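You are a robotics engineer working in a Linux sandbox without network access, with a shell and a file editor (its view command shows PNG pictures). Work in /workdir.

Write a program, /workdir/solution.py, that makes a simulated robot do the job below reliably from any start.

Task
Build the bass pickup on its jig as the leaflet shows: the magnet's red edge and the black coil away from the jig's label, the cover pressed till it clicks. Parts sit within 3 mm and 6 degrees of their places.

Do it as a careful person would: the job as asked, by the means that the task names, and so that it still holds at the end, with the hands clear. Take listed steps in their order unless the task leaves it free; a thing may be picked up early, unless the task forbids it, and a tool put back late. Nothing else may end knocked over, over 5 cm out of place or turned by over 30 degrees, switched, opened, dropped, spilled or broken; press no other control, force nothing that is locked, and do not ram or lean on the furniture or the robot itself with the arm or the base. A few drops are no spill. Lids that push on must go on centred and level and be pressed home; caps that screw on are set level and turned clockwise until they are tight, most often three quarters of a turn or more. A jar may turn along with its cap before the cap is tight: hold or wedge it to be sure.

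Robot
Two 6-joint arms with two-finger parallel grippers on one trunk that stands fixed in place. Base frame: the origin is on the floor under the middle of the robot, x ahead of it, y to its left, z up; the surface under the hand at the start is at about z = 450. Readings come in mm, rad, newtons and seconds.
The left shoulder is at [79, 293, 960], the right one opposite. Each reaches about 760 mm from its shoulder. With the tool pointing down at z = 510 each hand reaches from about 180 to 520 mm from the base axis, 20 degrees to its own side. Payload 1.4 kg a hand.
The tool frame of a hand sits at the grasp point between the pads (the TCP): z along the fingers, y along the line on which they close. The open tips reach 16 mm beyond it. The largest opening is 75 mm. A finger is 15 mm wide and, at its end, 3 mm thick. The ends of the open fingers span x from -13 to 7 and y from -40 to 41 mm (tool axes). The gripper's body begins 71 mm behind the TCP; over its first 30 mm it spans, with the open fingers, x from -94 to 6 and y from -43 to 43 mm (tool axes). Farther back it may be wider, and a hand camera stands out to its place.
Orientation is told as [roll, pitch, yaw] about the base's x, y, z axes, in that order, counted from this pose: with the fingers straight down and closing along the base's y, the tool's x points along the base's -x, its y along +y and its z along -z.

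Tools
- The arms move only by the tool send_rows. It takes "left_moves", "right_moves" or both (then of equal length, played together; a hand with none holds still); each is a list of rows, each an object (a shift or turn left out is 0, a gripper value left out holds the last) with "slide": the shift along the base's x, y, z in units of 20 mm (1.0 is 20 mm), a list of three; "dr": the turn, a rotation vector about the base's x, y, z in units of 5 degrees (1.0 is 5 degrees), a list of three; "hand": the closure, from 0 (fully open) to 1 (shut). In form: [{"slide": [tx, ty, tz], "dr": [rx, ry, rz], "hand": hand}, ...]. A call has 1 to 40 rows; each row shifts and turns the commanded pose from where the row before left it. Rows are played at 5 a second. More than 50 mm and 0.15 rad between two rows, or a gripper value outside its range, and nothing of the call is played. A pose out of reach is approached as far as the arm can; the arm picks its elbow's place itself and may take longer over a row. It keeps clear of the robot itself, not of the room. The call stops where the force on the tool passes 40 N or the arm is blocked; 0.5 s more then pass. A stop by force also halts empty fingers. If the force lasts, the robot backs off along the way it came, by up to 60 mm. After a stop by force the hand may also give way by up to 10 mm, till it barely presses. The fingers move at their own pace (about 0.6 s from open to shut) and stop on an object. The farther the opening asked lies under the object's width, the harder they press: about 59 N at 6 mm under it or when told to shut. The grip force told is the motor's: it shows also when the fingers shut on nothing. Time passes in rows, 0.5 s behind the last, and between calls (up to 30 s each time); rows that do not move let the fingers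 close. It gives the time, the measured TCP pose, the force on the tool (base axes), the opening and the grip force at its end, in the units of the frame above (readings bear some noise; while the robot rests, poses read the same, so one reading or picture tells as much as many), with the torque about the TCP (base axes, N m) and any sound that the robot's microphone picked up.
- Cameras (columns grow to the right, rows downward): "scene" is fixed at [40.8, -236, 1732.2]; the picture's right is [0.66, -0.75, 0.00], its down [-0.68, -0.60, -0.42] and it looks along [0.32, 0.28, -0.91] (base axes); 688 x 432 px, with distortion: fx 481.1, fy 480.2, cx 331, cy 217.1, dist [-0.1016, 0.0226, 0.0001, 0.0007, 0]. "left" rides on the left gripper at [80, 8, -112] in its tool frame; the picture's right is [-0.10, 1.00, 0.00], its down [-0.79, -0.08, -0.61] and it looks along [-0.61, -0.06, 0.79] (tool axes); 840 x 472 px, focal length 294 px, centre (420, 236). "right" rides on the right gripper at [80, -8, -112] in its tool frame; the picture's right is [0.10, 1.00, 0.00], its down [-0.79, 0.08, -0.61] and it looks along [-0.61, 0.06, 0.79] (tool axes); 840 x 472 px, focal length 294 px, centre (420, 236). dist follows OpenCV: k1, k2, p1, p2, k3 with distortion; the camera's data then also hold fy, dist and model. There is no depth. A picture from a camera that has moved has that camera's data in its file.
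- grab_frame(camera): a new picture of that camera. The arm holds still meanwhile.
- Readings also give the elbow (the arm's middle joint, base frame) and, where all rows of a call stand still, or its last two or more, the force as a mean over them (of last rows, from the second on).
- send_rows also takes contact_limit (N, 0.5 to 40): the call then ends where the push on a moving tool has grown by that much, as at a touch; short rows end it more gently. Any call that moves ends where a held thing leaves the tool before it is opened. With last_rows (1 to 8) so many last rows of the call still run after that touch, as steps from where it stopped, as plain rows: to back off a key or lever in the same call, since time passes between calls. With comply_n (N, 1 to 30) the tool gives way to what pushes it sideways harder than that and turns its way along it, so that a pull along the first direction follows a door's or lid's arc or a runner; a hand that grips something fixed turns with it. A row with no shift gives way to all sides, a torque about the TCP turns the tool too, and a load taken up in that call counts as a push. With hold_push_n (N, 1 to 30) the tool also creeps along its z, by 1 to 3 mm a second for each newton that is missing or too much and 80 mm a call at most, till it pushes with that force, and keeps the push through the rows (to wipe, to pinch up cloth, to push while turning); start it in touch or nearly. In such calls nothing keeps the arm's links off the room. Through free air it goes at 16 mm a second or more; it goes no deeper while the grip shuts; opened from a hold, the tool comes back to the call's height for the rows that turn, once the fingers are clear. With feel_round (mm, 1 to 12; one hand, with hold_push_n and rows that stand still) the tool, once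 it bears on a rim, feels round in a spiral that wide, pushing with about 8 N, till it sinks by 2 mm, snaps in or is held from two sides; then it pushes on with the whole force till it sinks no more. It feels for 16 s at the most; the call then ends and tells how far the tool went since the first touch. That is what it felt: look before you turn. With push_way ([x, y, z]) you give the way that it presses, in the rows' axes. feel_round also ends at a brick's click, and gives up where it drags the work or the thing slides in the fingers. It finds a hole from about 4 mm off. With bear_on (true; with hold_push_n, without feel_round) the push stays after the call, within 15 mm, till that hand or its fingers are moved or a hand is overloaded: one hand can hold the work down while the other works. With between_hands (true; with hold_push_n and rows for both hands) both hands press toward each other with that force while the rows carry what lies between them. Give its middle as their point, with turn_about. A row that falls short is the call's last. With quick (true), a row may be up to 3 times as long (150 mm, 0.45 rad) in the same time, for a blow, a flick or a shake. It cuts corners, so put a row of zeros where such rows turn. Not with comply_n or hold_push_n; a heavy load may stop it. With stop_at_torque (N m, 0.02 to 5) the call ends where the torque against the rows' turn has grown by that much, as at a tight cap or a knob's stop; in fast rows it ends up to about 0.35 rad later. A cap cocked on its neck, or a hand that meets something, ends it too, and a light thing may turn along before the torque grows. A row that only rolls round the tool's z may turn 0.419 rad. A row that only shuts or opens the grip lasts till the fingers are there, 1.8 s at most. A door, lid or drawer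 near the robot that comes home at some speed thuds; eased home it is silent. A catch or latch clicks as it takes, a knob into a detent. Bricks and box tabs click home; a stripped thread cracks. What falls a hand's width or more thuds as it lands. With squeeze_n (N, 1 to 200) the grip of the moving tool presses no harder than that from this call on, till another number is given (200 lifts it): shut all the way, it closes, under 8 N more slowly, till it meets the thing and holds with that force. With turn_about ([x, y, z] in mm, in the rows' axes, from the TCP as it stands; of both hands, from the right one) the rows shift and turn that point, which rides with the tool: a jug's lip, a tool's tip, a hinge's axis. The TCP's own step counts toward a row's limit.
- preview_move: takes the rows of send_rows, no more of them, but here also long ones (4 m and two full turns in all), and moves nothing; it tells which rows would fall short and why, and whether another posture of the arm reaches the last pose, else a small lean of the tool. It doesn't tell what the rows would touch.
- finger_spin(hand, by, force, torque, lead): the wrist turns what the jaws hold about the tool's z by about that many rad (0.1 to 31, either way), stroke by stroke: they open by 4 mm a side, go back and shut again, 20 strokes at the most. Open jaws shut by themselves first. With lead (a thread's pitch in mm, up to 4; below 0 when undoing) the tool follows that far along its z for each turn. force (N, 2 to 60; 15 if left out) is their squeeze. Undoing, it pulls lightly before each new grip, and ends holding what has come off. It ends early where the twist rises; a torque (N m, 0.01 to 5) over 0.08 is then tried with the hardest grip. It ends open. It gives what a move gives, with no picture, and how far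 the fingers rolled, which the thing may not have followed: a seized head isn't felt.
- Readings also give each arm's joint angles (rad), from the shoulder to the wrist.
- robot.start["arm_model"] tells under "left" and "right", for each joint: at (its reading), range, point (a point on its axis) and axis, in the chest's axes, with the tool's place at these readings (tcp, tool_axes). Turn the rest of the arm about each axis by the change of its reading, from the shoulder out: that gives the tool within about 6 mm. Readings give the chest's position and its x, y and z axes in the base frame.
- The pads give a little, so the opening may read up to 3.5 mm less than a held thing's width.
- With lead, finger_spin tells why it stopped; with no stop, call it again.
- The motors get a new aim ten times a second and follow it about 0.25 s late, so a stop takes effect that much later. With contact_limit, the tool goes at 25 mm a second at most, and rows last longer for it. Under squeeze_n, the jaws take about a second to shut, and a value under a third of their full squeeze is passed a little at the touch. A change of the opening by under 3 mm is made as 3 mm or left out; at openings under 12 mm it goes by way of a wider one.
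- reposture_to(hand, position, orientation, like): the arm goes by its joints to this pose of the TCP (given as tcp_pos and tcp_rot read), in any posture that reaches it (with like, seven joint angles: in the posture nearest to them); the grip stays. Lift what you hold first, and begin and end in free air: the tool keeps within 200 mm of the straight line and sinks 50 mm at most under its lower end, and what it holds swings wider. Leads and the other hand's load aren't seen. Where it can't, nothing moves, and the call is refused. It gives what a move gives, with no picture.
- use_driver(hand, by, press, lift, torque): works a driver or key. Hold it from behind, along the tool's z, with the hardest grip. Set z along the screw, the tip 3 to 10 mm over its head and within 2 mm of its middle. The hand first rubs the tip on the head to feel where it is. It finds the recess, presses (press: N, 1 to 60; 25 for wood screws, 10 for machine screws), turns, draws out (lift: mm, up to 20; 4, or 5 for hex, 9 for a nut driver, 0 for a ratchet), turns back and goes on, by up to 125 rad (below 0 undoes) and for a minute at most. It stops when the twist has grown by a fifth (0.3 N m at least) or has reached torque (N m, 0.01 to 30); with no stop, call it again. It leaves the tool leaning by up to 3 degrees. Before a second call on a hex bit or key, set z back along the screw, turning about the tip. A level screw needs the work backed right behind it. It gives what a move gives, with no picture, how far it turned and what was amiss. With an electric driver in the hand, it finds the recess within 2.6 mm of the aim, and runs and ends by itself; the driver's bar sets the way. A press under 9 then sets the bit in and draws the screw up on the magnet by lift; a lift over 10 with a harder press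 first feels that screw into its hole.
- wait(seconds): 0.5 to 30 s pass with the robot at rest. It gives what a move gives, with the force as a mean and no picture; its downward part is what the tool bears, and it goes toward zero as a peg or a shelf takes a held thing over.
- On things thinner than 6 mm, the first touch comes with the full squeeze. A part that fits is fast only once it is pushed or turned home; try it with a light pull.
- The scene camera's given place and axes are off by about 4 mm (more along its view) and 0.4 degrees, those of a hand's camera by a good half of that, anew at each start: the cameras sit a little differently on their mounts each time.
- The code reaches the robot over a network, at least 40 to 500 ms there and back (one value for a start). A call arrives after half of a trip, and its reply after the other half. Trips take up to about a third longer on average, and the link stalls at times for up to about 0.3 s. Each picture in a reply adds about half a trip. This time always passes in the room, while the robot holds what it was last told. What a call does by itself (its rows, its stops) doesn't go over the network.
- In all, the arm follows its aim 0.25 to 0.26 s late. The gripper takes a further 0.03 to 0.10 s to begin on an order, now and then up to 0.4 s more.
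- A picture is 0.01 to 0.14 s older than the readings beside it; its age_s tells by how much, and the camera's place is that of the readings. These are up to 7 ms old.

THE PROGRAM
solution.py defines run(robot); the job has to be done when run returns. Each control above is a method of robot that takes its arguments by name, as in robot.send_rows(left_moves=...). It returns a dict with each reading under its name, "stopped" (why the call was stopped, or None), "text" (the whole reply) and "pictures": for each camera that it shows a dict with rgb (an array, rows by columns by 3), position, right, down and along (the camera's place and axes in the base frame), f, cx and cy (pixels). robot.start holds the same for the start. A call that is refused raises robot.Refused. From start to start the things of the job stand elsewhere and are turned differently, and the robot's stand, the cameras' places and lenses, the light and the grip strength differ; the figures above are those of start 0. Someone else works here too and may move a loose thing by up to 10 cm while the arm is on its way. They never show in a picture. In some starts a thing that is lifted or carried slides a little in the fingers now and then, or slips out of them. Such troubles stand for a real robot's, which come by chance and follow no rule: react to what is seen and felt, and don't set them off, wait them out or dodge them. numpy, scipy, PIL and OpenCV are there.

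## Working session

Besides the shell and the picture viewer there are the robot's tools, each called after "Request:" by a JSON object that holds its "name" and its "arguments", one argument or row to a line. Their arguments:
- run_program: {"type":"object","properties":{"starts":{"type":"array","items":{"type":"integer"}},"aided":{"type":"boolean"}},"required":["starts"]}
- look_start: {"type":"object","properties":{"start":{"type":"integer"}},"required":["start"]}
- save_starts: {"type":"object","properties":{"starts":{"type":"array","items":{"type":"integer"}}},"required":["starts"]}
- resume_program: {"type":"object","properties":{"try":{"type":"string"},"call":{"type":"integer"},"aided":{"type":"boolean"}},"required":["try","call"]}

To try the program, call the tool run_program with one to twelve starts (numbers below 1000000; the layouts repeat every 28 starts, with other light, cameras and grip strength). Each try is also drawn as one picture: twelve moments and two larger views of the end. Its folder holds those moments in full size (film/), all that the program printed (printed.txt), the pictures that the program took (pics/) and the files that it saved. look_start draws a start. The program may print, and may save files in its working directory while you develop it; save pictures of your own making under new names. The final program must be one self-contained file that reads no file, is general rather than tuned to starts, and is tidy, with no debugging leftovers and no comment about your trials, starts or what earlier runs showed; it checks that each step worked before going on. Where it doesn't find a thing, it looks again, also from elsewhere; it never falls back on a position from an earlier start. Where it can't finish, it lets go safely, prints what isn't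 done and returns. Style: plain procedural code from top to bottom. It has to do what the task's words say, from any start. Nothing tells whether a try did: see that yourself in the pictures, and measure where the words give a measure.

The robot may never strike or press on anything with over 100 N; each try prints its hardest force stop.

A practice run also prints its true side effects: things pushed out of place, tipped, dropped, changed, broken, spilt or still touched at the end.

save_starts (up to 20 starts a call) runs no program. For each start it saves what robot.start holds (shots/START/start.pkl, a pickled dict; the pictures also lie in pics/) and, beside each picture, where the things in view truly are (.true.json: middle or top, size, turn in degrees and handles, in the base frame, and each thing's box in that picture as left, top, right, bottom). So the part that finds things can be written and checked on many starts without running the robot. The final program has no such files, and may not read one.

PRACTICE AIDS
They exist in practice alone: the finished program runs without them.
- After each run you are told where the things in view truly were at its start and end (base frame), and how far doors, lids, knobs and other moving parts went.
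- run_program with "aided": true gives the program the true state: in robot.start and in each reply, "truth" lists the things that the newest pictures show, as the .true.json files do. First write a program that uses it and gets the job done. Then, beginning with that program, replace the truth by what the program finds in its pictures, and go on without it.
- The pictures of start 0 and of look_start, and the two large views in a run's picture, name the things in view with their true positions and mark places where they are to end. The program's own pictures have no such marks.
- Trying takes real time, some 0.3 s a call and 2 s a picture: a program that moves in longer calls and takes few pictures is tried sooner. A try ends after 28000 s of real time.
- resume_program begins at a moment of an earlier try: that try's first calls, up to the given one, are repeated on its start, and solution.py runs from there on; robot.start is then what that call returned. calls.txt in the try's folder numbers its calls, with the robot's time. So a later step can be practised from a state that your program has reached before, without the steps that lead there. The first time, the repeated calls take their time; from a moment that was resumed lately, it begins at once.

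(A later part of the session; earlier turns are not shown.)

```bash
cd /workdir && cat src/e_find.py
```

```text
# ---------------------------------------------------------------- finding things

CELL = 2.0
GRID = np.stack(np.meshgrid(np.arange(150, 790, CELL), np.arange(-340, 428, CELL), [BENCH_Z],
                            indexing="ij"), -1)[:, :, 0]
ON_BENCH = spread([10, 10, 0.2], [0.1, 0.1, 10])
PROPPED = spread(10, 10)
STANDING = spread([5, 5, 0.3], [0.2, 0.2, 0.01])
FALLEN = spread(4, [10, 10, 0.01])
ON_GUIDES = spread([0.6, 0.6, 3], [2, 2, 0.7])
KNOWN = spread(0.25, 0.15)

CREAM, BLACK, WOOD, RED = (0.55, 0.5, 0.3), (-0.9, -0.9, -0.85), (0.4, 0.15, -0.25), (0.3, -1.0, -1.0)
COIL_HOLES = [(4, 4, x, 0, BLACK) for x in POLE_HOLES]
LOOKS = {   # kind of shape, heights of the face that is looked for, its patches (half sizes, middle, tone)
    "rack": ("rack", (12,), [(76, 34, 0, 0, WOOD)]
             + [(4, 4, x, j * 20, BLACK) for x in (-54, -18, 18, 54) for j in BOTH]),
    "cover": ("cover", (23,), [(50, 28, 0, 0, BLACK)]),
    "ring": ("ring", (11,), [(66, 37, 0, 0, CREAM), (50, 28, 0, 0, (0, 0, 0))]),
    "cream coil": ("coil", (12,), [(44, 11, 0, 0, CREAM)] + COIL_HOLES),
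    "black coil": ("coil", (12,), [(44, 11, 0, 0, BLACK)]),
    "magnet": ("magnet", (8,), [(36, 6.5, 0, 0, BLACK), (36, 2.5, 0, 4.5, RED)]),
    "plate": ("plate", (11, 15, 19), [(44, 3, 0, j * 21, WOOD) for j in BOTH]),
    "rest": ("rest", (7,), [(5, 30, i * 30, 0, WOOD) for i in BOTH] + [(25, 6, 0, 0, WOOD)]),
}


def add_thing(name, kind, pose, freedom=ON_BENCH):
    """Notes a thing; its freedom is the covariance of the ways in which it can lie otherwise."""
    THINGS[name] = {"name": name, "kind": kind, "shape": SHAPES[kind], "pose": pose, "prior": pose,
                    "spread": freedom, "freedom": freedom, "loose": kind in GRIPS}
    return THINGS[name]


def settle(thing):
    thing.update(prior=thing["pose"], spread=KNOWN)


def tones(view, colours):
    """Colours of the picture as logarithms, counted from the colour of the bench."""
    if "bench" not in view:
        pixels = project(view, GRID[40:220:4, 60:320:4].reshape(-1, 3))
        seen = sample(view["rgb"], pixels)[sample(view["free"], pixels)]
        view["bench"] = np.median(seen if len(seen) else view["rgb"].reshape(-1, 3), axis=0).astype(np.float32)
    return np.log((colours + np.float32(10)) / (view["bench"] + 10))


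def smooth(view):
    return cv2.GaussianBlur(view["rgb"], (0, 0), 0.7)


def tones_at(view, points):
    return tones(view, sample(smooth(view), project(view, points)))


def blueness(view):
    return np.clip((cv2.transform(tones(view, smooth(view)), np.array([[-1, 0, 1]])) - 0.3) / 0.25, 0, 1)


def label_in_front(views, jig):
    """Whether the jig's face at -y is less blue in its middle than toward its ends, unless it cannot be seen."""
    along = np.arange(-78, 79, 3.0)
    points = carry(jig["pose"], np.c_[along, np.full(len(along), -45), np.full(len(along), 7.5)])
    paler = []
    for view in views:
        eye = carry(inv(jig["pose"]), view["pose"][:3, 3])
        if eye[1] + 45 < -0.25 * norm(eye) and in_sight(view, points, jig).mean() > 0.7:
            blue = tones_at(view, points) @ [-1, 0, 1]
            paler.append(np.median(blue[abs(along) > 42]) - np.median(blue[abs(along) < 33]))
    return len(paler) < 2 or np.median(paler) > 0.15


def find_jig(views):
    """Finds the blue jig and calibrates both arms on its outline. The label ends up at the jig's -y."""
    votes, looks = 0, 1
    for view in views:
        pixels = project(view, GRID + 16 * UP)
        votes = votes + sample(blueness(view) * view["free"], pixels)
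        looks = looks + sample(view["free"], pixels)
    count, labels, stats, _ = cv2.connectedComponentsWithStats((votes / looks > 0.4).astype(np.uint8))
    if count < 2 or stats[1:, 4].max() * CELL ** 2 < 7000:
        return False
    spots = GRID[labels == 1 + stats[1:, 4].argmax()][:, :2]
    long_way = np.linalg.eigh(np.cov(spots.T))[1][:, 1]
    pose = on_bench(*spots.mean(0), np.arctan2(long_way[1], long_way[0]) % np.pi - np.pi)
    jig = add_thing("jig", "jig", pose, spread([30, 30, 0.1], [0.05, 0.05, 10]))
    jig["shape"] = shape_of([outline(85, 45, 14)], [box(1, 1, 0, 1)])
    for view in views:
        view["image"] = (100 * cv2.GaussianBlur(blueness(view), (0, 0), 1.5)).astype(np.uint8)
    adjust(views, [jig], (50, 50, 35, 25, 15, 10), calibrate=True)
    for view in views:
        view["image"] = view["rgb"]
    jig["shape"] = SHAPES["jig"]
    for looseness in (8, 3):
        for view in views:
            align_view(view, jig, looseness)
        adjust(views, [jig], (3, 2.5, 2), calibrate=True, looseness=looseness / 2)
    if not label_in_front(views, jig):
        jig["pose"] = jig["prior"] = jig["pose"] @ spin(2, np.pi)
    return True


def cell_of(points):
    """The column and row in the grid of cells."""
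    return (points - GRID[0, 0])[..., 1::-1] / CELL


def footprint(thing, margin):
    """Which cells lie under the thing."""
    covered = np.zeros(GRID.shape[:2], np.uint8)
    for corners in box_corners(thing["shape"]["boxes"], margin):
        hull = cv2.convexHull(np.round(16 * cell_of(carry(thing["pose"], corners))).astype(np.int32))
        cv2.fillConvexPoly(covered, hull, 1, shift=4)
    return covered > 0


def from_above(view, image, height):
    """An image of the view, laid onto the cells at this height over the bench."""
    lens = np.array([[view["f"], 0, view["centre"][0]], [0, view["f"], view["centre"][1]], [0, 0, 1]])
    cells = np.c_[[0, CELL, 0, 0], [CELL, 0, 0, 0], np.r_[GRID[0, 0] + height * UP, 1]]
    return cv2.warpPerspective(image, lens @ inv(view["pose"])[:3] @ cells, GRID.shape[1::-1],
                               flags=cv2.INTER_LINEAR | cv2.WARP_INVERSE_MAP)


def view_weights(view, height):
    """How much the view tells about each cell: the nearer the more, and nothing where it is hidden."""
    x, y, z = view["pose"][:3, 3]
    away = (GRID[:, :1, 0] - x) ** 2 + (GRID[:1, :, 1] - y) ** 2 + (z - BENCH_Z) ** 2
    ahead = (GRID - view["pose"][:3, 3]) @ view["pose"][:3, 2] > 0
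    return (from_above(view, view["free"].astype(np.uint8), height) * ahead * (200 ** 2 / away) ** 2).astype(np.float32)


def bench_mosaic(views, height):
    """The tones at this height over the bench, counted from those of the bare bench nearby; 0 beyond it."""
    total, weights = 0, 1e-6
    for view in views:
        weight = view_weights(view, height)[..., None]
        total, weights = total + weight * tones(view, from_above(view, smooth(view), height)), weights + weight
    mosaic, bench = total / weights, 0
    for limit in (0.3, 0.2, 0.12):
        bare = (abs(mosaic - bench).max(2) < limit) & (np.ptp(mosaic - bench, axis=2) < limit / 2)
        bare = cv2.morphologyEx((bare & (weights[..., 0] > 0.005)).astype(np.uint8), cv2.MORPH_OPEN, np.ones((5, 5)))
        sums = cv2.GaussianBlur(np.dstack([mosaic * bare[..., None], bare]).astype(np.float32), (0, 0), 20)
        bench = sums[..., :3] / (sums[..., 3:] + 1e-3)
    inside = np.zeros(bare.shape, bool)
    front, right = (np.argmax(counts > 0.25 * counts.max()) for counts in (bare.sum(1), bare.sum(0)))
    inside[max(front - 3, 0):, max(right - 3, 0):] = True
    return ((mosaic - bench) * (inside[..., None] & (weights > 0.005))).astype(np.float32)


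def likely_places(mosaic, patches):
    """The places and turns at which the patches match the mosaic best, with their scores."""
    half = np.abs(np.array([patch[:4] for patch in patches])).reshape(-1, 2, 2).sum(1).max(0) + 7
    cells = int(norm(half) / CELL) + 1
    offsets = CELL * np.stack(np.mgrid[-cells:cells + 1, -cells:cells + 1], -1)
    colour_only = 0.75 * (patches[0][4] == WOOD)
    mosaic = mosaic - colour_only * mosaic.mean(2, keepdims=True)
    size = mosaic.shape[:2]
    spectrum = fft.rfft2(np.roll(np.dstack([mosaic, (mosaic ** 2).sum(2)]), (cells, cells), (0, 1)).transpose(2, 0, 1))
    best, turns = np.zeros(size), np.zeros(size)
    for turn in rad(np.arange(0, 360 if patches[-1][4] == RED else 180, 5)):
        local = offsets @ spin(2, turn)[:2, :2]
        template = np.zeros((4,) + local.shape[:2], np.float32)
        for half_x, half_y, x, y, tone in patches:
            share = np.clip(([half_x, half_y] - abs(local - [x, y])) / CELL + 0.5, 0, 1).prod(2)
            template[:3] += share * (np.reshape(tone, (3, 1, 1)) - template[:3])
        template -= colour_only * template[:3].mean(0)
        template[3] = (abs(local) < half).all(2)
        product = spectrum * fft.rfft2(template, size).conj()
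        match, energy, own = fft.irfft2(product[:3].sum(0)), fft.irfft2(product[3]), (template[:3] ** 2).sum()
        score = match / np.sqrt(own * (np.maximum(energy, 0) + 0.15 * own))
        turns[score > best] = turn
        best = np.maximum(best, score)
    peaks = np.argwhere((best == cv2.dilate(best, np.ones((11, 11)))) & (best > 0.35))
    return [(best[i, j], *GRID[i, j, :2], turns[i, j]) for i, j in peaks]


def best_views(views, thing, count):
    """The views that show most of the thing, and from nearest."""
    worth = [len(visible_edges(view, thing)) / norm(view["pose"][:3, 3] - thing["pose"][:3, 3]) ** 2
             for view in views]
    return [views[k] for k in np.argsort(worth)[::-1][:count] if worth[k] > 0]


def fit_part(name, views, kind, heights, patches):
    """Looks for a large thing by its colours and where it was let go, and checks each guess by its edges.

    Gives for each good fit its rank, the share of its edges that are seen, its kind, its pose and its freedom.
    """
    taken = np.any([footprint(thing, 3) for thing in THINGS.values() if thing["kind"] != "pole"], axis=0)
    places = [place + (height - heights[0],) for height in heights
              for place in likely_places(bench_mosaic(views, height) * ~taken[..., None], patches)]
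    guesses = []
    for match, x, y, turn, lift in sorted(places, reverse=True)[:4]:
        if match > max(places)[0] - 0.15:
            guesses.append((0.5 * match, on_bench(x, y, turn), ON_BENCH, spread([3, 3, 0.2], [0.1, 0.1, 3])))
            guesses.append((0.5 * match - 0.06, on_bench(x, y, turn, lift), PROPPED, spread([3, 3, 4], [4, 4, 3])))
    if name in JOB["let_go"]:
        pose = JOB["let_go"][name]
        floor = support_height(carry(pose, SHAPES[kind]["edges"][:, :3]))
        for height in {floor.max(), floor.mean()}:
            part = {"shape": SHAPES[kind], "pose": on_bench(*pose[:2, 3], heading(pose), height)}
            twist, _ = search(best_views(views, part, 5), part, spread([12, 12, 5], [12, 9, 12]), count=20000)
            guesses.append((0.25, part["pose"] @ twist_pose(twist), PROPPED, spread([3, 3, 1.5], 3)))
    fits = []
    for bonus, pose, freedom, scope in guesses:
        part = {"shape": SHAPES[kind], "pose": pose}
        twist, score = search(best_views(views, part, 5), part, scope, (MEDIUM, FINE), 1200)
        if score > 0.45:
            fits.append((score + bonus, score, kind, pose @ twist_pose(twist), freedom))
    return fits


def find_part(name, views):
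    """Notes a large thing if it is found. One that has been handled may have come to stand on its edge."""
    fits = fit_part(name, views, *LOOKS[name])
    kind = LOOKS[name][0] + " on edge"
    if name in JOB["let_go"] and kind in SHAPES:
        half_x, half_y, top = SHAPES[kind]["size"]
        fits += fit_part(name, views, kind, (top,), [(half_x, half_y, 0, 0, BLACK)])
    if fits:
        _, score, kind, pose, freedom = max(fits, key=lambda fit: fit[0])
        add_thing(name, kind, pose, freedom)["score"] = score


def like_steel(views, point):
    """Whether the views show the point neither black nor coloured."""
    colours = np.reshape([tones_at(view, point) for view in views], (-1, 3))
    return len(views) > 1 and np.median(colours) > -0.7 and np.median(np.ptp(colours, axis=1)) < 0.3


def find_at_place(views, step):
    """Looks for a part on the guides of its step. A large one has to have been let go there."""
    place, fits = THINGS[step["on"]]["pose"] @ shift(*step["at"]), []
    found, left = THINGS.get(step["name"]), JOB["let_go"].get(step["name"], shift())
    if step["kind"] != "pole" and norm((left - place)[:2, 3]) > 15:
        return
    if found and norm((found["pose"] - place)[:2, 3]) > 8 and found["score"] > 0.55:
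        return
    THINGS.pop(step["name"], None)
    for height in np.arange(0.5, step["entry"], 3):
        part = {"shape": SHAPES[step["kind"]], "pose": place @ shift(z=height)}
        chosen = best_views(views, part, 6)
        twist, score = search(chosen, part, spread([0.4, 0.4, 0.8], [1.5, 1.5, 0.5]), (MEDIUM, FINE), 300, 15)
        pose = part["pose"] @ twist_pose(twist)
        if height + twist[2] > -2.5 and (step["kind"] != "pole" or like_steel(chosen, carry(pose, POLE_HEIGHT * UP))):
            fits.append((score, pose))
    score, pose = max(fits, key=lambda fit: fit[0], default=(0, None))
    if score > (found["score"] - 0.05 if found else 0.45):
        add_thing(step["name"], step["kind"], pose, ON_GUIDES)["score"] = score
    elif found:
        THINGS[step["name"]] = found


def find_leaflet(mosaic):
    """The foot of the leaflet is the long straight edge behind the jig where the bench turns white."""
    rise = cv2.Sobel(mosaic.mean(2), -1, 0, 1, ksize=5)
    x, y = THINGS["jig"]["pose"][:2, 3]
    along = np.arange(-150, 150, 4.0)
    feet = []
    for turn in rad(np.arange(-15, 15.1, 0.5)):
        for foot in np.arange(x + 130, GRID[-1, 0, 0], CELL):
            cells = cell_of(np.c_[foot - along * np.tan(turn), y + along, along])
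            feet.append((np.percentile(sample(rise, cells), 30), foot, turn))
    strength, foot, turn = max(feet)
    if strength > 1.5:
        settle(add_thing("leaflet", "leaflet", on_bench(foot - 8, y, turn) @ spin(1, rad(22))))


def stray_edges(view):
    """How dense the edges lie that no known thing accounts for."""
    edge_maps(view)
    edges = view["edges"] / np.float32(255)
    known = np.zeros(edges.shape, np.uint8)
    for thing in THINGS.values():
        points = visible_edges(view, thing)
        for start, end in zip(*(project(view, carry(thing["pose"], points[:, :3] + s * 2 * points[:, 3:])) for s in BOTH)):
            cv2.line(known, start.round().astype(int).tolist(), end.round().astype(int).tolist(), 1, 4)
    return cv2.GaussianBlur(edges * (edges > 0.4) * (known == 0), (0, 0), 3)


def support_height(spots):
    """The top of the known things at these spots of the bench, counted from the bench."""
    heights = np.zeros(len(spots))
    for thing in [thing for thing in THINGS.values() if thing["kind"] not in ("pole", "leaflet")]:
        local = carry(inv(thing["pose"]), spots)[:, None, :2]
        boxes = thing["shape"]["boxes"]
        over = ((local > boxes[:, :2]) & (local < boxes[:, 3:5])).all(2)
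        heights = np.maximum(heights, (over * (boxes[:, 5] + thing["pose"][2, 3] - BENCH_Z)).max(1))
    return heights


def fit_pole(views, spot, fallen):
    """The best standing or fallen pole near a spot: its score, pose and freedom."""
    x, y, floor = spot[0], spot[1], support_height(spot[None])[0]
    poses = [on_bench(x, y, 0, floor)]
    if fallen:
        poses = [on_bench(x, y, turn, floor + POLE_RADIUS + 12.5 * np.sin(slope)) @ spin(1, np.pi / 2 - slope)
                 @ shift(z=-12.5) for turn in rad(np.arange(0, 360, 20)) for slope in rad([0, 22]) if slope or turn < 3]
    pole = {"shape": SHAPES["pole"], "pose": poses[0]}
    views = best_views(views, pole, 7)
    if fallen:
        rough = [search(views, dict(pole, pose=pose), spread([3, 3, 3], 1), (MEDIUM,), 40, 4)[1] for pose in poses]
        pole["pose"] = poses[int(np.argmax(rough))]
    for share in (0.6, 0.25):
        twist, score = search(views, pole, (FALLEN if fallen else STANDING) * share ** 2, (MEDIUM, FINE), 200, 12)
        pole["pose"] = pole["pose"] @ twist_pose(twist)
    middle = carry(pole["pose"], [0, 0, 12.5])
    core = carry(pole["pose"], box_corners(pole["shape"]["boxes"], -3)[0])
    steel = like_steel(views, middle) or not fallen and like_steel(views, carry(pole["pose"], POLE_HEIGHT * UP))
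    if not steel or (core[:, 2] - BENCH_Z < support_height(core) - 1.5).any():
        score = 0.0
    score -= 0.08 * fallen + 0.12 * sum(norm(middle - miss) < 8 for miss in JOB["misses"])
    return score, pole["pose"], FALLEN if fallen else STANDING


def stray_votes(views, height):
    """How well the views agree, for each cell at this height, on edges that belong to nothing known."""
    weights = [np.sqrt(view_weights(view, height)) for view in views]
    votes = sum(weight * from_above(view, np.minimum(stray_edges(view), 0.15), height)
                for view, weight in zip(views, weights)) / (sum(weights) + 0.3)
    votes = cv2.GaussianBlur(votes, (0, 0), 1)
    votes -= cv2.morphologyEx(votes, cv2.MORPH_OPEN, np.ones((15, 15)))
    for thing in THINGS.values():
        if thing["kind"] not in ("rack", "rest", "jig"):
            votes[footprint(thing, 2)] = 0
    return votes


def standing_votes(views, cells):
    """How well the views show a standing pole on each of the cells."""
    edges = facing_edges(SHAPES["pole"], np.array([150, 0, 200]))[::2]
    spots = GRID[cells] + support_height(GRID[cells])[:, None] * UP
    total, weights = np.zeros(len(spots)), np.full(len(spots), 0.3)
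    for view in views:
        weight = np.sqrt(view_weights(view, 15))[cells]
        seen = weight > 0.15
        toward = view["pose"][:3, 3] - spots[seen]
        poses = spin(2, np.arctan2(toward[:, 1], toward[:, 0]))
        poses[:, :3, 3] = spots[seen]
        total[seen] += weight[seen] * edge_support(view, poses, edges, FINE) / len(edges)
        weights[seen] += weight[seen]
    votes = np.zeros(GRID.shape[:2])
    votes[cells] = total / weights
    return votes


def best_cells(votes, least, count):
    peaks = np.argwhere((votes == cv2.dilate(votes, np.ones((9, 9)))) & (votes > least))
    return [GRID[i, j] for i, j in sorted(peaks, key=lambda peak: -votes[tuple(peak)])[:count]]


def loose_poles():
    return [thing for thing in THINGS.values() if thing["kind"] == "pole" and thing["loose"]]


def note_poles(fits, least, wanted):
    """Adds the best of the fitted poles until as many as wanted are known."""
    for score, pose, freedom in sorted(fits, key=lambda fit: -fit[0]):
        middle = carry(pose, [0, 0, 12.5])
        apart = [norm(carry(pole["pose"], [0, 0, 12.5]) - middle) for pole in loose_poles()]
        if score > least and len(apart) < wanted and min(apart, default=99) > 9:
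            name = next(f"pole {k}" for k in range(1, 99) if f"pole {k}" not in THINGS)
            add_thing(name, "pole", pose, freedom)["score"] = score


def find_poles(views, wanted):
    """Looks for standing poles first, and for fallen ones if some are missing."""
    cells = stray_votes(views, 23) > 0.012
    wanted += len(loose_poles())
    fits = [fit_pole(views, spot, False) for spot in best_cells(standing_votes(views, cells), 0.1, wanted + 6)]
    note_poles(fits, 0.38, wanted)
    if len(loose_poles()) < wanted:
        spots = best_cells(stray_votes(views, 7), 0.025, 24)
        note_poles(fits + [fit_pole(views, spot, True) for spot in spots], 0.2, wanted)


def map_bench(views):
    """Notes the leaflet and the cells that show bare bench."""
    mosaic = bench_mosaic(views, 0)
    find_leaflet(mosaic)
    bare = (abs(mosaic).max(2) < 0.16) & (mosaic != 0).any(2)
    JOB["bare"] = cv2.morphologyEx(bare.astype(np.uint8), cv2.MORPH_OPEN, np.ones((5, 5))) > 0


def find_everything(views, step):
    """Finds the jig, the fixtures and all parts that are not built in yet. Tells whether there is a jig."""
    for thing in [thing for thing in THINGS.values() if thing["loose"]]:
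        del THINGS[thing["name"]]
    if "jig" in THINGS:
        for view in views:
            align_view(view, THINGS["jig"], 3)
        adjust(views, list(THINGS.values()), (3, 2))
    elif not find_jig(views):
        return False
    for name in sorted(LOOKS, key=lambda name: name in JOB["let_go"]):
        if name not in THINGS:
            find_part(name, views)
    find_at_place(views, step)
    adjust(views, list(THINGS.values()), (3, 2, 1.5), calibrate=True)
    map_bench(views)
    find_poles(views, 8 - sum(thing["kind"] == "pole" for thing in THINGS.values()))
    for thing in THINGS.values():
        settle(thing)
    return True
```

```bash
cd /workdir && cat src/f_plan.py
```

```text
# ---------------------------------------------------------------- planning

LEANS = rad(np.arange(-45, 56, 5))
SKEWS = rad([0, 15, -15, 30, -30, 45, -45])
GAPS = (9.0, 6.0, 3.5)      # room between an open finger and the part
DETOUR = 4.0                # cost of setting a part down and gripping it anew
BODY_FRONT, BODY_TOP = 163.0, 858.0
BULK = box_corners([[-94, -43, -110, 8, 43, -71], [-94, -30, -71, -70, 30, -50], [66, -21, -130, 92, 21, -104],
                    [-82, -38, -200, -6, 38, -110]]).reshape(-1, 3)


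def gripper_points():
    """Points on the shut gripper, and how far each moves for one mm of opening."""
    points = []
    for z in np.r_[np.arange(FINGER_TIP, -30, -4), -38, -48, -60]:
        front, back, thickness = (np.interp(-z, -FINGER_PROFILE[:, 0], FINGER_PROFILE[:, k]) for k in (1, 2, 3))
        points += [(x, j * y, z, j / 2) for x in np.linspace(back, front + 0.5, min(2 + int((front - back) / 5), 9))
                   for y in (0, thickness) for j in BOTH]
    points += [tuple(point) + (0,) for point in BULK]
    points += [(x, y, z, 0) for x, z in ((92, -104), (79, -98), (92, -130), (66, -104)) for y in range(-21, 22, 7)]
    return np.array(points)


GRIPPER = gripper_points()


def gripper_at(tools, openings):
    points = GRIPPER[:, :3] + np.multiply.outer(np.multiply.outer(openings, GRIPPER[:, 3]), [0, 1, 0])
    return carry(tools, points)


def clearance(tools, openings, but=None):
    """For each tool pose, the least room between the gripper and the bench or a known thing."""
    points = gripper_at(tools, np.broadcast_to(openings, len(tools))).astype(np.float32)
    margins = 0.03 * np.maximum(FINGER_TIP - 10 - GRIPPER[:, 2], 0)
    room = points[..., 2] - BENCH_Z + 2.5 * (margins == 0)
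    for thing in THINGS.values():
        if thing is not but:
            corners = carry(thing["pose"], box_corners(thing["shape"]["boxes"]).reshape(-1, 3))
            near = ((points > corners.min(0) - 10) & (points < corners.max(0) + 10)).all(-1)
            local, boxes = carry(inv(thing["pose"]), points[near])[:, None], thing["shape"]["boxes"]
            outside = np.maximum(boxes[:, :3] - local, local - boxes[:, 3:])
            away = norm(np.maximum(outside, 0), axis=2) + np.minimum(outside.max(2), 0)
            room[near] = np.minimum(room[near], away.min(1))
    return (room - margins).min(1)


def body_cost(points):
    """How near each set of points comes to the robot's body."""
    ahead = np.where(points[..., 2] < BODY_TOP, points[..., 0], np.inf).min(-1) - BODY_FRONT
    return np.where(ahead > 0, 2 * np.maximum(1 - ahead / 20, 0) ** 2, np.inf)


def reach_cost(hand, tools):
    """How near the arm comes to its limits, the bench and the robot's body; infinite beyond them."""
    stack = tools.reshape(-1, 4, 4)
    room = np.minimum(joint_room(joints_for(hand, stack)), joint_room(joints_for(hand, shift(z=50) @ stack)) + 0.02)
    bulk = carry(stack, BULK)
    above = bulk[..., 2].min(1) - BENCH_Z
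    cost = 0.15 / np.maximum(room, 1e-3) + np.maximum(1 - above / 12, 0) ** 2 + body_cost(bulk + [8, 0, 0])
    return np.where((room > 0.03) & (above > 2), cost, np.inf).reshape(tools.shape[:-2])


def pose_cost(hand, tools, openings, but=None):
    """The cost of reach and of tight room together."""
    cost = reach_cost(hand, tools)
    able = np.isfinite(cost)
    if able.any():
        tools, openings = tools[able], np.broadcast_to(openings, cost.shape)[able]
        room = clearance(tools, openings, but)
        cost[able] += np.where(room > 0, 3 * np.maximum(1 - room / 4.5, 0) ** 2, np.inf)
        cost[able] += body_cost(gripper_at(pose_as_read(hand, tools), openings))
    return cost


def lean_cost(tools):
    """An upright hand sees best where a part goes."""
    return ((np.arcsin(-tools[..., 2, 0]) + rad(5)) / rad(28)) ** 2


def aiming_cost(tools):
    """From far aside, the camera cannot tell the height of a part from its place."""
    return lean_cost(tools) + np.maximum(np.arcsin(-tools[..., 2, 0]) - rad(27), 0) / rad(2)


def grasps_of(kind):
    """Tool poses in a part's frame, with the widths there and their costs."""
    grasps, widths, costs = [], [], []
    for x, y, z, yaw, width, cost in GRIPS[kind]:
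        for turn in (yaw, yaw + np.pi)[:1 if kind == "pole" else 2]:
            for lean in LEANS:
                lift = 5 * abs(np.sin(lean)) * (kind != "pole")
                grasps.append(hand_pose(x, y, z + lift, turn, lean) @ shift(-0.6, 0, -FINGER_TIP))
                widths.append(width)
                costs.append(cost + (x * np.cos(turn) + y * np.sin(turn)) / 30)
    return np.array(grasps), np.array(widths), np.array(costs)


def same_turns(kind):
    """The turns about its upright axis that leave a part as it was."""
    return spin(2, rad(np.arange(0, 360, {"pole": 15, "magnet": 360}.get(kind, 180))))


def same_poses(thing):
    """The poses that describe the thing equally well: a pole may be rolled, or turned end for end."""
    pose = thing["pose"]
    if thing["kind"] != "pole":
        return pose[None]
    ends = [pose, pose @ shift(z=POLE_HEIGHT) @ spin(0, np.pi)]
    if abs(pose[2, 2]) > 0.95:
        return ends[int(pose[2, 2] < 0)] @ same_turns("pole")
    return np.array([end @ spin(2, np.arctan2(end[2, 1], end[2, 0]) + half) for end in ends for half in (0, np.pi)])


def is_on_edge(thing):
    return thing["kind"].endswith("on edge")


def free_spots(thing):
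    """Poses in which the thing could lie on the bare bench, each with a cost for being crowded."""
    taken = ~JOB["bare"] & ~footprint(thing, 10)
    for other in THINGS.values():
        if other is not thing:
            taken |= footprint(other, 0)
    room = cv2.distanceTransform((~taken).astype(np.uint8), cv2.DIST_L2, 3) * CELL
    pitch = 50 if thing["kind"] == "pole" else 25
    spots = np.array([on_bench(x, y, turn) for x in range(270, 560, pitch) for y in range(-300, 301, pitch)
                      for turn in rad(np.arange(0, 360, 30))])
    half_x, half_y = thing["shape"]["size"][:2]
    points = [(x, y, 0) for x in np.linspace(-half_x, half_x, 7) for y in (-half_y, 0, half_y)]
    margins = sample(room, cell_of(carry(spots, points))).min(1)
    return spots[margins > 14], (30 / margins[margins > 14]) ** 2


def places_for(step):
    """The poses that complete a step, as offsets from the part that it builds on."""
    return shift(*step["at"]) @ same_turns(step["kind"])


def placing_cost(hand, thing, step, grasps, widths):
    """The cost of each way to complete the step (rows) with each grasp (columns)."""
    tools = (THINGS[step["on"]]["pose"] @ places_for(step) @ shift(z=step["drop"] + 1))[:, None] @ grasps
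    return pose_cost(hand, tools, widths + 7, thing) + aiming_cost(tools) + (np.inf if is_on_edge(thing) else 0)


def stopovers(thing, step):
    """Free spots from which the step can be completed, with the cost of doing so.

    A thing that stands on its edge is set down there tipped so far that it falls flat.
    """
    grasps, widths, costs = grasps_of(thing["kind"])
    spots, crowding = free_spots(thing)
    if is_on_edge(thing):
        rims = [j * thing["shape"]["size"][1] for j in BOTH]
        tipped = np.array([shift(y=y) @ spin(0, -np.sign(y) * rad(50)) @ shift(y=-y) for y in rims])
        return (spots[:, None] @ tipped).reshape(-1, 4, 4), np.repeat(crowding, 2) + DETOUR
    remaining = np.full(len(spots), np.inf)
    for hand in SIDE:
        placing = placing_cost(hand, thing, step, grasps, widths).min(0) + costs
        best = np.argsort(placing)[:12]
        for turn in same_turns(thing["kind"])[::6]:
            again = reach_cost(hand, spots[:, None] @ turn @ grasps[best])
            remaining = np.minimum(remaining, (again + placing[best]).min(1))
    able = np.isfinite(remaining)
    return spots[able], (remaining + crowding + DETOUR)[able]


def within_reach(hand, tool, opening=None):
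    """Asks the robot whether it could play this pose, coming from above, with its fingers so far open."""
    arm = ARMS[hand]
    use(hand)
    if opening and tool[0, 3] < BODY_FRONT + 110 and abs(opening - arm["opening"]) > 3:
        set_fingers(hand, opening)
    goal = shift(x=-2) @ pose_as_read(hand, tool)
    path = [arm["command"], joints_for(hand, shift(z=50) @ goal, True)]
    poses = [tool_at(hand, q, True) for q in np.linspace(*path, 5)] + [shift(z=-3) @ goal]
    if np.isnan(poses).any():
        return False
    reply = JOB["robot"].preview_move(**{hand + "_moves": [row_between(a, b) for a, b in zip(poses, poses[1:])]})
    return "would fall short" not in reply["text"]


def choose_grasp(thing, step):
    """The best way to pick the thing up for this step, or None."""
    grasps, widths, costs = grasps_of(thing["kind"])
    spots, remaining = stopovers(thing, step)
    poses = same_poses(thing)
    options = []
    for hand in SIDE:
        onward = placing_cost(hand, thing, step, grasps, widths).min(0)
        for skew in SKEWS[:1 if thing["kind"] in ("pole", "ring") else None]:
            if abs(skew) / rad(10) + 2 * (skew != 0) > min([option[0] for option in options], default=np.inf):
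                break
            approaches = grasps.copy()
            approaches[:, :3, :3] = spin(2, skew)[:3, :3] @ grasps[:, :3, :3]
            approaches[:, :3, 3] = carry(grasps, [[0, 0, FINGER_TIP]])[:, 0] - FINGER_TIP * approaches[:, :3, 2]
            for gap in GAPS:
                openings = np.minimum(widths / np.cos(skew) + 16 * abs(np.tan(skew)) + 2 * gap, FULL_OPENING)
                picking = pose_cost(hand, poses[:, None] @ approaches, openings) + costs
                picking += abs(skew) / rad(10) + 2 * (skew != 0) + 0.3 * lean_cost(grasps) + 3 / gap
                for flat in np.argsort(picking, axis=None)[:60]:
                    p, g = np.unravel_index(flat, picking.shape)
                    if np.isfinite(picking[p, g]):
                        further = onward[g]
                        if further > DETOUR and len(spots):
                            further = min(further, (reach_cost(hand, spots @ grasps[g]) + remaining).min())
                        options.append((picking[p, g] + further + RNG.uniform(0, JOB["setbacks"]), {
                            "hand": hand, "pose": poses[p], "approach": approaches[g], "grasp": grasps[g],
                            "opening": openings[g], "width": widths[g], "gap": gap}))
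    for cost, plan in sorted(options, key=lambda option: option[0])[:60]:
        if np.isfinite(cost) and within_reach(plan["hand"], plan["pose"] @ plan["approach"], plan["opening"]):
            return dict(plan, cost=cost)
    return None


def spots_for(hand, step):
    """The stopovers that the held thing can be taken to, best first, and their costs."""
    thing = JOB["held"]
    spots, remaining = stopovers(thing, step)
    costs = pose_cost(hand, spots @ inv(thing["grip"]), thing["width"] + 10, thing) + remaining
    best = np.argsort(costs)[:min(np.isfinite(costs).sum(), 25)]
    return spots[best], costs[best]


def choose_place(hand, step):
    """The offset at which the held thing completes the step, or None if it had better be gripped anew."""
    thing, base, offsets = JOB["held"], THINGS[step["on"]], places_for(step)
    grasp = inv(thing["grip"])
    costs = placing_cost(hand, thing, step, grasp[None], thing["width"])[:, 0]
    limit = DETOUR if costs.min() < DETOUR else min(spots_for(hand, step)[1], default=np.inf)
    for k in np.argsort(costs):
        if costs[k] < limit and within_reach(hand, base["pose"] @ offsets[k] @ shift(z=step["drop"]) @ grasp):
            return offsets[k]
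    return None
```

```bash
cd /workdir && cat src/g_act.py
```

```text
# ---------------------------------------------------------------- looking and handling

SURVEY = (   # for the left hand: x, y, z, yaw and lean
    (260, 270, 880, 0, -8), (260, 80, 880, 0, -8), (380, 90, 880, 0, -3), (380, 290, 880, 0, -5),
    (500, 290, 870, 0, 0), (530, 110, 870, -10, 15), (540, 230, 860, -80, 10), (420, 130, 910, -90, 0),
    (290, 130, 880, -80, 10), (430, 150, 870, 55, 0), (430, 60, 850, -90, 10), (420, 30, 840, -80, 30),
    (420, 40, 850, -20, 20), (400, 40, 880, 40, 15))
CARRY_Z = BENCH_Z + 56       # everything on the bench is lower than this
HOVER = 4.0
ENTRY_AIMS = (0, 0, 0.8, -0.8, 1.6, -1.6)   # along the line of sight, where the camera judges worst
IN_HAND = spread([0.5, 0.15, 1.0], [0.5, 2.0, 0.5])
SLIPPED = spread([2.5, 0.3, 2.5], [0.7, 5.0, 0.7])
PRESENT = {"pole": 0.15}     # the share of its edges that shows a thing to be there


def lowest_point(hand, tool):
    points = gripper_at(tool, ARMS[hand]["opening"])
    if JOB["held"]:
        corners = box_corners(JOB["held"]["shape"]["boxes"]).reshape(-1, 3)
        points = np.vstack([points, carry(tool @ JOB["held"]["grip"], corners)])
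    return points[:, 2].min()


def raised(hand, tool):
    """The pose above this one at which the hand and its load clear everything."""
    return shift(z=max(CARRY_Z - lowest_point(hand, tool), 0)) @ tool


def swing_to(hand, pose, opening=None):
    """Moves over everything on the bench, evenly in the joints."""
    if lowest_point(hand, tool_pose(hand)) < CARRY_Z - 6:
        slide_to(hand, raised(hand, tool_pose(hand)), 8)
    ARMS[hand]["bias"] = np.zeros(6)
    here, there = true_joints(hand), joints_for(hand, pose)
    if np.isnan(there).any():
        return False
    count = 2 + int(max(1.6 * row_size(row_between(tool_at(hand, here), pose)), abs(there - here).max() / 0.1))
    path = np.linspace(here, there, count + 1)[1:]
    higher = joints_for(hand, np.array([raised(hand, tool_at(hand, q)) for q in path]))
    return follow(hand, np.where(np.isnan(higher).any(1)[:, None], path, higher), opening)


def park(hand):
    swing_to(hand, hand_pose(270, SIDE[hand] * 420, 970, 0, 0), FULL_OPENING)


def use(hand):
    """Clears the other hand away."""
    for other in SIDE:
        if other != hand and tool_pose(other)[2, 3] < 950:
            park(other)


def take_view(hand):
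    reply = JOB["robot"].grab_frame(camera=hand)
    listen(reply)
    return make_view(hand, reply["pictures"][hand])


def survey():
    """Tours the bench with both cameras, each time a little differently, and gives the views."""
    views = []
    for hand, side in SIDE.items():
        use(hand)
        for k, stop in enumerate(SURVEY):
            x, y, z, yaw, lean = stop + RNG.uniform(-1, 1, 5) * [10, 25, 5, 10, 3] * (JOB["setbacks"] > 0)
            swing_to(hand, hand_pose(x, side * y, z, rad(side * yaw), rad(lean)), FULL_OPENING * (k % 4 == 0))
            views.append(take_view(hand))
    return views


def near_things(view):
    return [thing for thing in THINGS.values()
            if thing is not JOB["held"] and norm(thing["pose"][:3, 3] - view["pose"][:3, 3]) < 380]


def fit_held(view):
    """Measures how the held thing lies in the fingers."""
    held, tool, bias = JOB["held"], view["tool"], view["bias"]
    view["bias"] = np.zeros(6)
    place_view(view)
    inward = twist_map(inv(held["first grip"]))
    held.update(pose=view["tool"] @ held["grip"], prior=view["tool"] @ held["first grip"],
                spread=inward @ IN_HAND @ inward.T)
    twist, held["score"] = search([view], held, inward @ SLIPPED @ inward.T, (MEDIUM, FINE), 600, 20)
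    held["pose"] = held["pose"] @ twist_pose(twist)
    adjust([view], [held], (2, 1.5, 1.5), looseness=1e-3)
    held["grip"] = inv(view["tool"]) @ held["pose"]
    view["bias"] = bias
    place_view(view)
    held["pose"] = tool @ held["grip"]


def look(hand, sought=None, scope=1.0):
    """Takes a picture and corrects by it the hand's pose, the held thing's and that of a sought thing.

    Gives the share of the sought thing's edges that the picture shows.
    """
    view = take_view(hand)
    if JOB["held"]:
        fit_held(view)
    adjust([view], [thing for thing in near_things(view) if thing is not sought], (5, 3, 2, 1.5), looseness=3)
    score = 0.0
    if sought:
        twist, score = search([view], sought, sought["freedom"] * 0.1 * scope ** 2 + KNOWN, (MEDIUM, FINE), 900, 25)
        if score > PRESENT.get(sought["kind"], 0.45):
            sought["pose"] = sought["pose"] @ twist_pose(twist)
            sought["spread"] = sought["freedom"]
            adjust([view], near_things(view), (2, 1.5), looseness=3)
            settle(sought)
    ARMS[hand]["bias"] = view["bias"]
    if JOB["held"]:
        JOB["held"]["pose"] = view["tool"] @ JOB["held"]["grip"]
    return score


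def still_there(hand, thing, scope=1.0):
    return look(hand, thing, scope) > PRESENT.get(thing["kind"], 0.45)


def holding(hand):
    """Whether the fingers' opening still fits the held thing; if not, it counts as lost."""
    if JOB["held"] and not -4.5 < ARMS[hand]["opening"] - JOB["held"]["width"] < 2.5:
        JOB["let_go"][JOB["held"]["name"]] = work_pose(hand)
        JOB["held"] = None
    return JOB["held"] is not None


def hover_over(hand, pose, height):
    """Slides the work frame to this height over a pose, on the line that the shoulder takes down to it."""
    q = joints_for(hand, pose @ inv(work_frame()))
    if np.isnan(q).any():
        return False
    q[1] += height / joint_effects(hand, q)[1, 2]
    return slide_to(hand, tool_at(hand, q))


def line_up(hand, base, offset, hover, tolerance, slack):
    """Looks and nudges until the work frame hovers so high over a pose, on the line that the shoulder takes to it.

    The pose is an offset from a base thing. The tolerance holds across that line, the slack along it; both
    are eased from look to look. Tells whether they were met.
    """
    held = JOB["held"]
    span = 20 if not held else held["shape"]["size"][0] * (held["kind"] != "pole")
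    blocked = 0
    for count in range(24):
        if held:
            look(hand)
        if blocked > 2 or not (holding(hand) if held else still_there(hand, base, 0.5)):
            return False
        goal, here = base["pose"] @ offset, work_pose(hand)
        turn = Rotation.from_matrix(goal[:3, :3] @ here[:3, :3].T).as_rotvec()
        effects = joint_effects(hand, true_joints(hand)) * [1, 1, 1, span] * STEERED[:, None]
        change = np.linalg.lstsq(effects.T, np.r_[(goal - here)[:3, 3], span * turn[2]], rcond=None)[0]
        across = change[3:] @ effects[3:]
        across -= effects[1] * across[2] / effects[1, 2]
        miss, high, ease = norm(across[:2]) + abs(across[3]), (here - goal)[2, 3] - hover, 1.06 ** count
        trace(count, miss, high, turn, across)
        if miss > 9 or norm(turn[:2]) > rad(3.5) * ease:
            hover_over(hand, goal, hover)
        elif abs(high) > slack * ease:
            blocked += not dip(hand, high - np.sign(high)) and high > 0
        elif miss > tolerance * ease:
            needed = abs(change) * norm(effects, axis=1) > 0.35 * tolerance * ease
            nudge(hand, np.clip(change, -0.012, 0.012) * needed * WRIST)
        else:
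            return True
    return False


def pick(thing, plan):
    """Looks at the thing, straddles it, looks again and grips it. Tells whether it is held."""
    hand, approach = plan["hand"], plan["approach"]
    thing["pose"] = plan["pose"]
    settle(thing)
    use(hand)
    if not swing_to(hand, raised(hand, thing["pose"] @ approach), plan["opening"]):
        return False
    if not still_there(hand, thing):
        JOB["misses"].append(carry(thing["pose"], thing["shape"]["size"] * UP / 2))
        return False
    top = carry(thing["pose"], box_corners(thing["shape"]["boxes"]).reshape(-1, 3))[:, 2].max()
    for height, tolerance, slack in ((top + 5 - lowest_point(hand, thing["pose"] @ approach), plan["gap"] / 3, 3.5),
                                     (0, 1.2, 2.2 if thing["kind"] == "pole" else 1.4)):
        tool = shift(z=height) @ thing["pose"] @ approach
        slide_to(hand, tool)
        if not line_up(hand, thing, inv(thing["pose"]) @ tool @ work_frame(), 0, tolerance, slack):
            return False
    off = pose_twist(inv(work_pose(hand)) @ thing["pose"] @ approach @ work_frame())
    grip = work_frame() @ twist_pose(off * [1, 0, 1, 0, 1, 0]) @ inv(plan["grasp"] @ work_frame())
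    set_fingers(hand, 0)
    thing.update({"grip": grip, "first grip": grip, "width": plan["width"]})
    JOB["held"] = thing
    if holding(hand):
        slide_to(hand, raised(hand, tool_pose(hand)), 6)
    return holding(hand)


def height_over(hand, base, offset):
    """How high the held thing's underside is over its place."""
    return (inv(base["pose"] @ offset) @ work_pose(hand))[2, 3]


def tool_for(base, offset, height):
    return base["pose"] @ offset @ shift(z=height) @ inv(work_frame())


def lower_on(hand, base, offset, step):
    """Lines the held thing up over its guides and lowers it onto them. Tells whether it went on."""
    entry = offset @ shift(z=step["entry"])
    return (hover_over(hand, base["pose"] @ entry, HOVER + 1)
            and line_up(hand, base, entry, HOVER, step["tolerance"], 2.7)
            and dip(hand, height_over(hand, base, entry) + 1.5))


def hook_on(hand, base, offset, step):
    """Hooks the held frame's far corner over its guide, draws it against the guide and lowers the rest.

    Tells whether it went on.
    """
    corner = np.where(inv(work_frame())[:2, 3] > 0, -1, 1)
    entry = offset @ shift(z=step["entry"])
    hooked = entry @ twist_pose([*4 * corner, 0, -corner[1] * rad(4.5), corner[0] * rad(2.7), 0])
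    if not (hover_over(hand, base["pose"] @ hooked, 9) and line_up(hand, base, hooked, 8, step["tolerance"], 2.5)):
        return False
    dip(hand, height_over(hand, base, entry) - 2)
    for _ in range(3):
        draw(hand, (base["pose"] @ entry @ shift(*-5 * corner) - work_pose(hand))[:3, 3])
        if dip(hand, height_over(hand, base, entry) + 1.5):
            return True
    return False


def enter(hand, base, offset, step):
    """Sets the held thing on its guides and takes it down them. Tells whether it is seen to have gone down."""
    if not (hook_on if step["kind"] == "ring" else lower_on)(hand, base, offset, step):
        return False
    slide_to(hand, tool_for(base, offset, step["drop"] - 1.5), 2)
    look(hand)
    return holding(hand) and height_over(hand, base, offset) < step["entry"] - 1.5


def let_go(hand, pose):
    """Opens the fingers as far as there is room, and lifts them away. The thing is expected to stay at the pose."""
    held = JOB["held"]
    openings = np.minimum(held["width"] + np.array([10, 7, 5]), FULL_OPENING)
    room = clearance(np.tile(shift(z=2) @ tool_pose(hand), (3, 1, 1)), openings, held)
    JOB["let_go"][held["name"]] = work_pose(hand)
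    set_fingers(hand, openings[np.minimum(room, 1).argmax()])
    JOB["held"] = None
    held.update(pose=pose, freedom=STANDING if held["kind"] == "pole" else ON_BENCH)
    settle(held)
    if is_on_edge(held):
        slide_to(hand, tool_pose(hand) @ shift(z=-25))
    slide_to(hand, raised(hand, tool_pose(hand)), 5)


def place(hand, offset, step):
    """Sets the held thing on the guides of its step and lets go. Tells whether it got there."""
    held, base = JOB["held"], THINGS[step["on"]]
    if not swing_to(hand, raised(hand, tool_for(base, offset, step["entry"] + 10))):
        return False
    for aside in ENTRY_AIMS:
        if not holding(hand):
            return False
        look(hand)
        if enter(hand, base, offset @ shift(*aside * held["grip"][0, :2]), step):
            let_go(hand, base["pose"] @ offset)
            return True
        if holding(hand):
            slide_to(hand, shift(z=step["entry"] + 12 - height_over(hand, base, offset)) @ tool_pose(hand))
    return False


def set_down(hand, spots):
    """Lays the held thing on the first spot that can be reached, or else on whatever is below it.

    Tells whether it lies on one of the spots.
    """
    for spot in spots:
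        if holding(hand) and within_reach(hand, spot @ inv(work_frame())):
            if swing_to(hand, raised(hand, spot @ inv(work_frame()))):
                look(hand)
                if holding(hand) and slide_to(hand, shift(z=-1.5) @ spot @ inv(work_frame())) and holding(hand):
                    let_go(hand, spot)
                    return True
    if holding(hand):
        dip(hand, lowest_point(hand, tool_pose(hand)) - BENCH_Z)
    if holding(hand):
        let_go(hand, work_pose(hand))
    return False


def push_home(thing, force):
    """Presses on the thing's highest part with shut fingertips. Gives the hand that did it, or None."""
    boxes = thing["shape"]["boxes"]
    boxes = boxes[(boxes[:, 3:5] - boxes[:, :2]).min(1) > 5]
    tops = np.c_[(boxes[:, :2] + boxes[:, 3:5]) / 2, boxes[:, 5]]
    spot = tops[carry(thing["pose"], tops)[:, 2].argmax()]
    options = []
    for hand in SIDE:
        for offset in [hand_pose(*spot, rad(yaw), rad(lean)) for yaw in range(0, 360, 15) for lean in range(-10, 31, 5)]:
            tool = thing["pose"] @ offset @ inv(work_frame())
            cost = pose_cost(hand, (shift(z=6) @ tool)[None], 0)[0]
            if np.isfinite(cost) and not np.isnan(joints_for(hand, tool)).any():
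                options.append((cost + abs(joint_effects(hand, joints_for(hand, tool))[3:, 2]).max() / 20, hand, offset))
    if not options:
        return None
    _, hand, offset = min(options, key=lambda option: option[0])
    use(hand)
    swing_to(hand, raised(hand, tool_for(thing, offset, 0)), 0)
    look(hand)
    if hover_over(hand, thing["pose"] @ offset, 8) and line_up(hand, thing, offset, 6, 1.5, 3):
        dip(hand, 10)
        press(hand, force)
    slide_to(hand, raised(hand, tool_pose(hand)), 5)
    set_fingers(hand, FULL_OPENING)
    return hand
```

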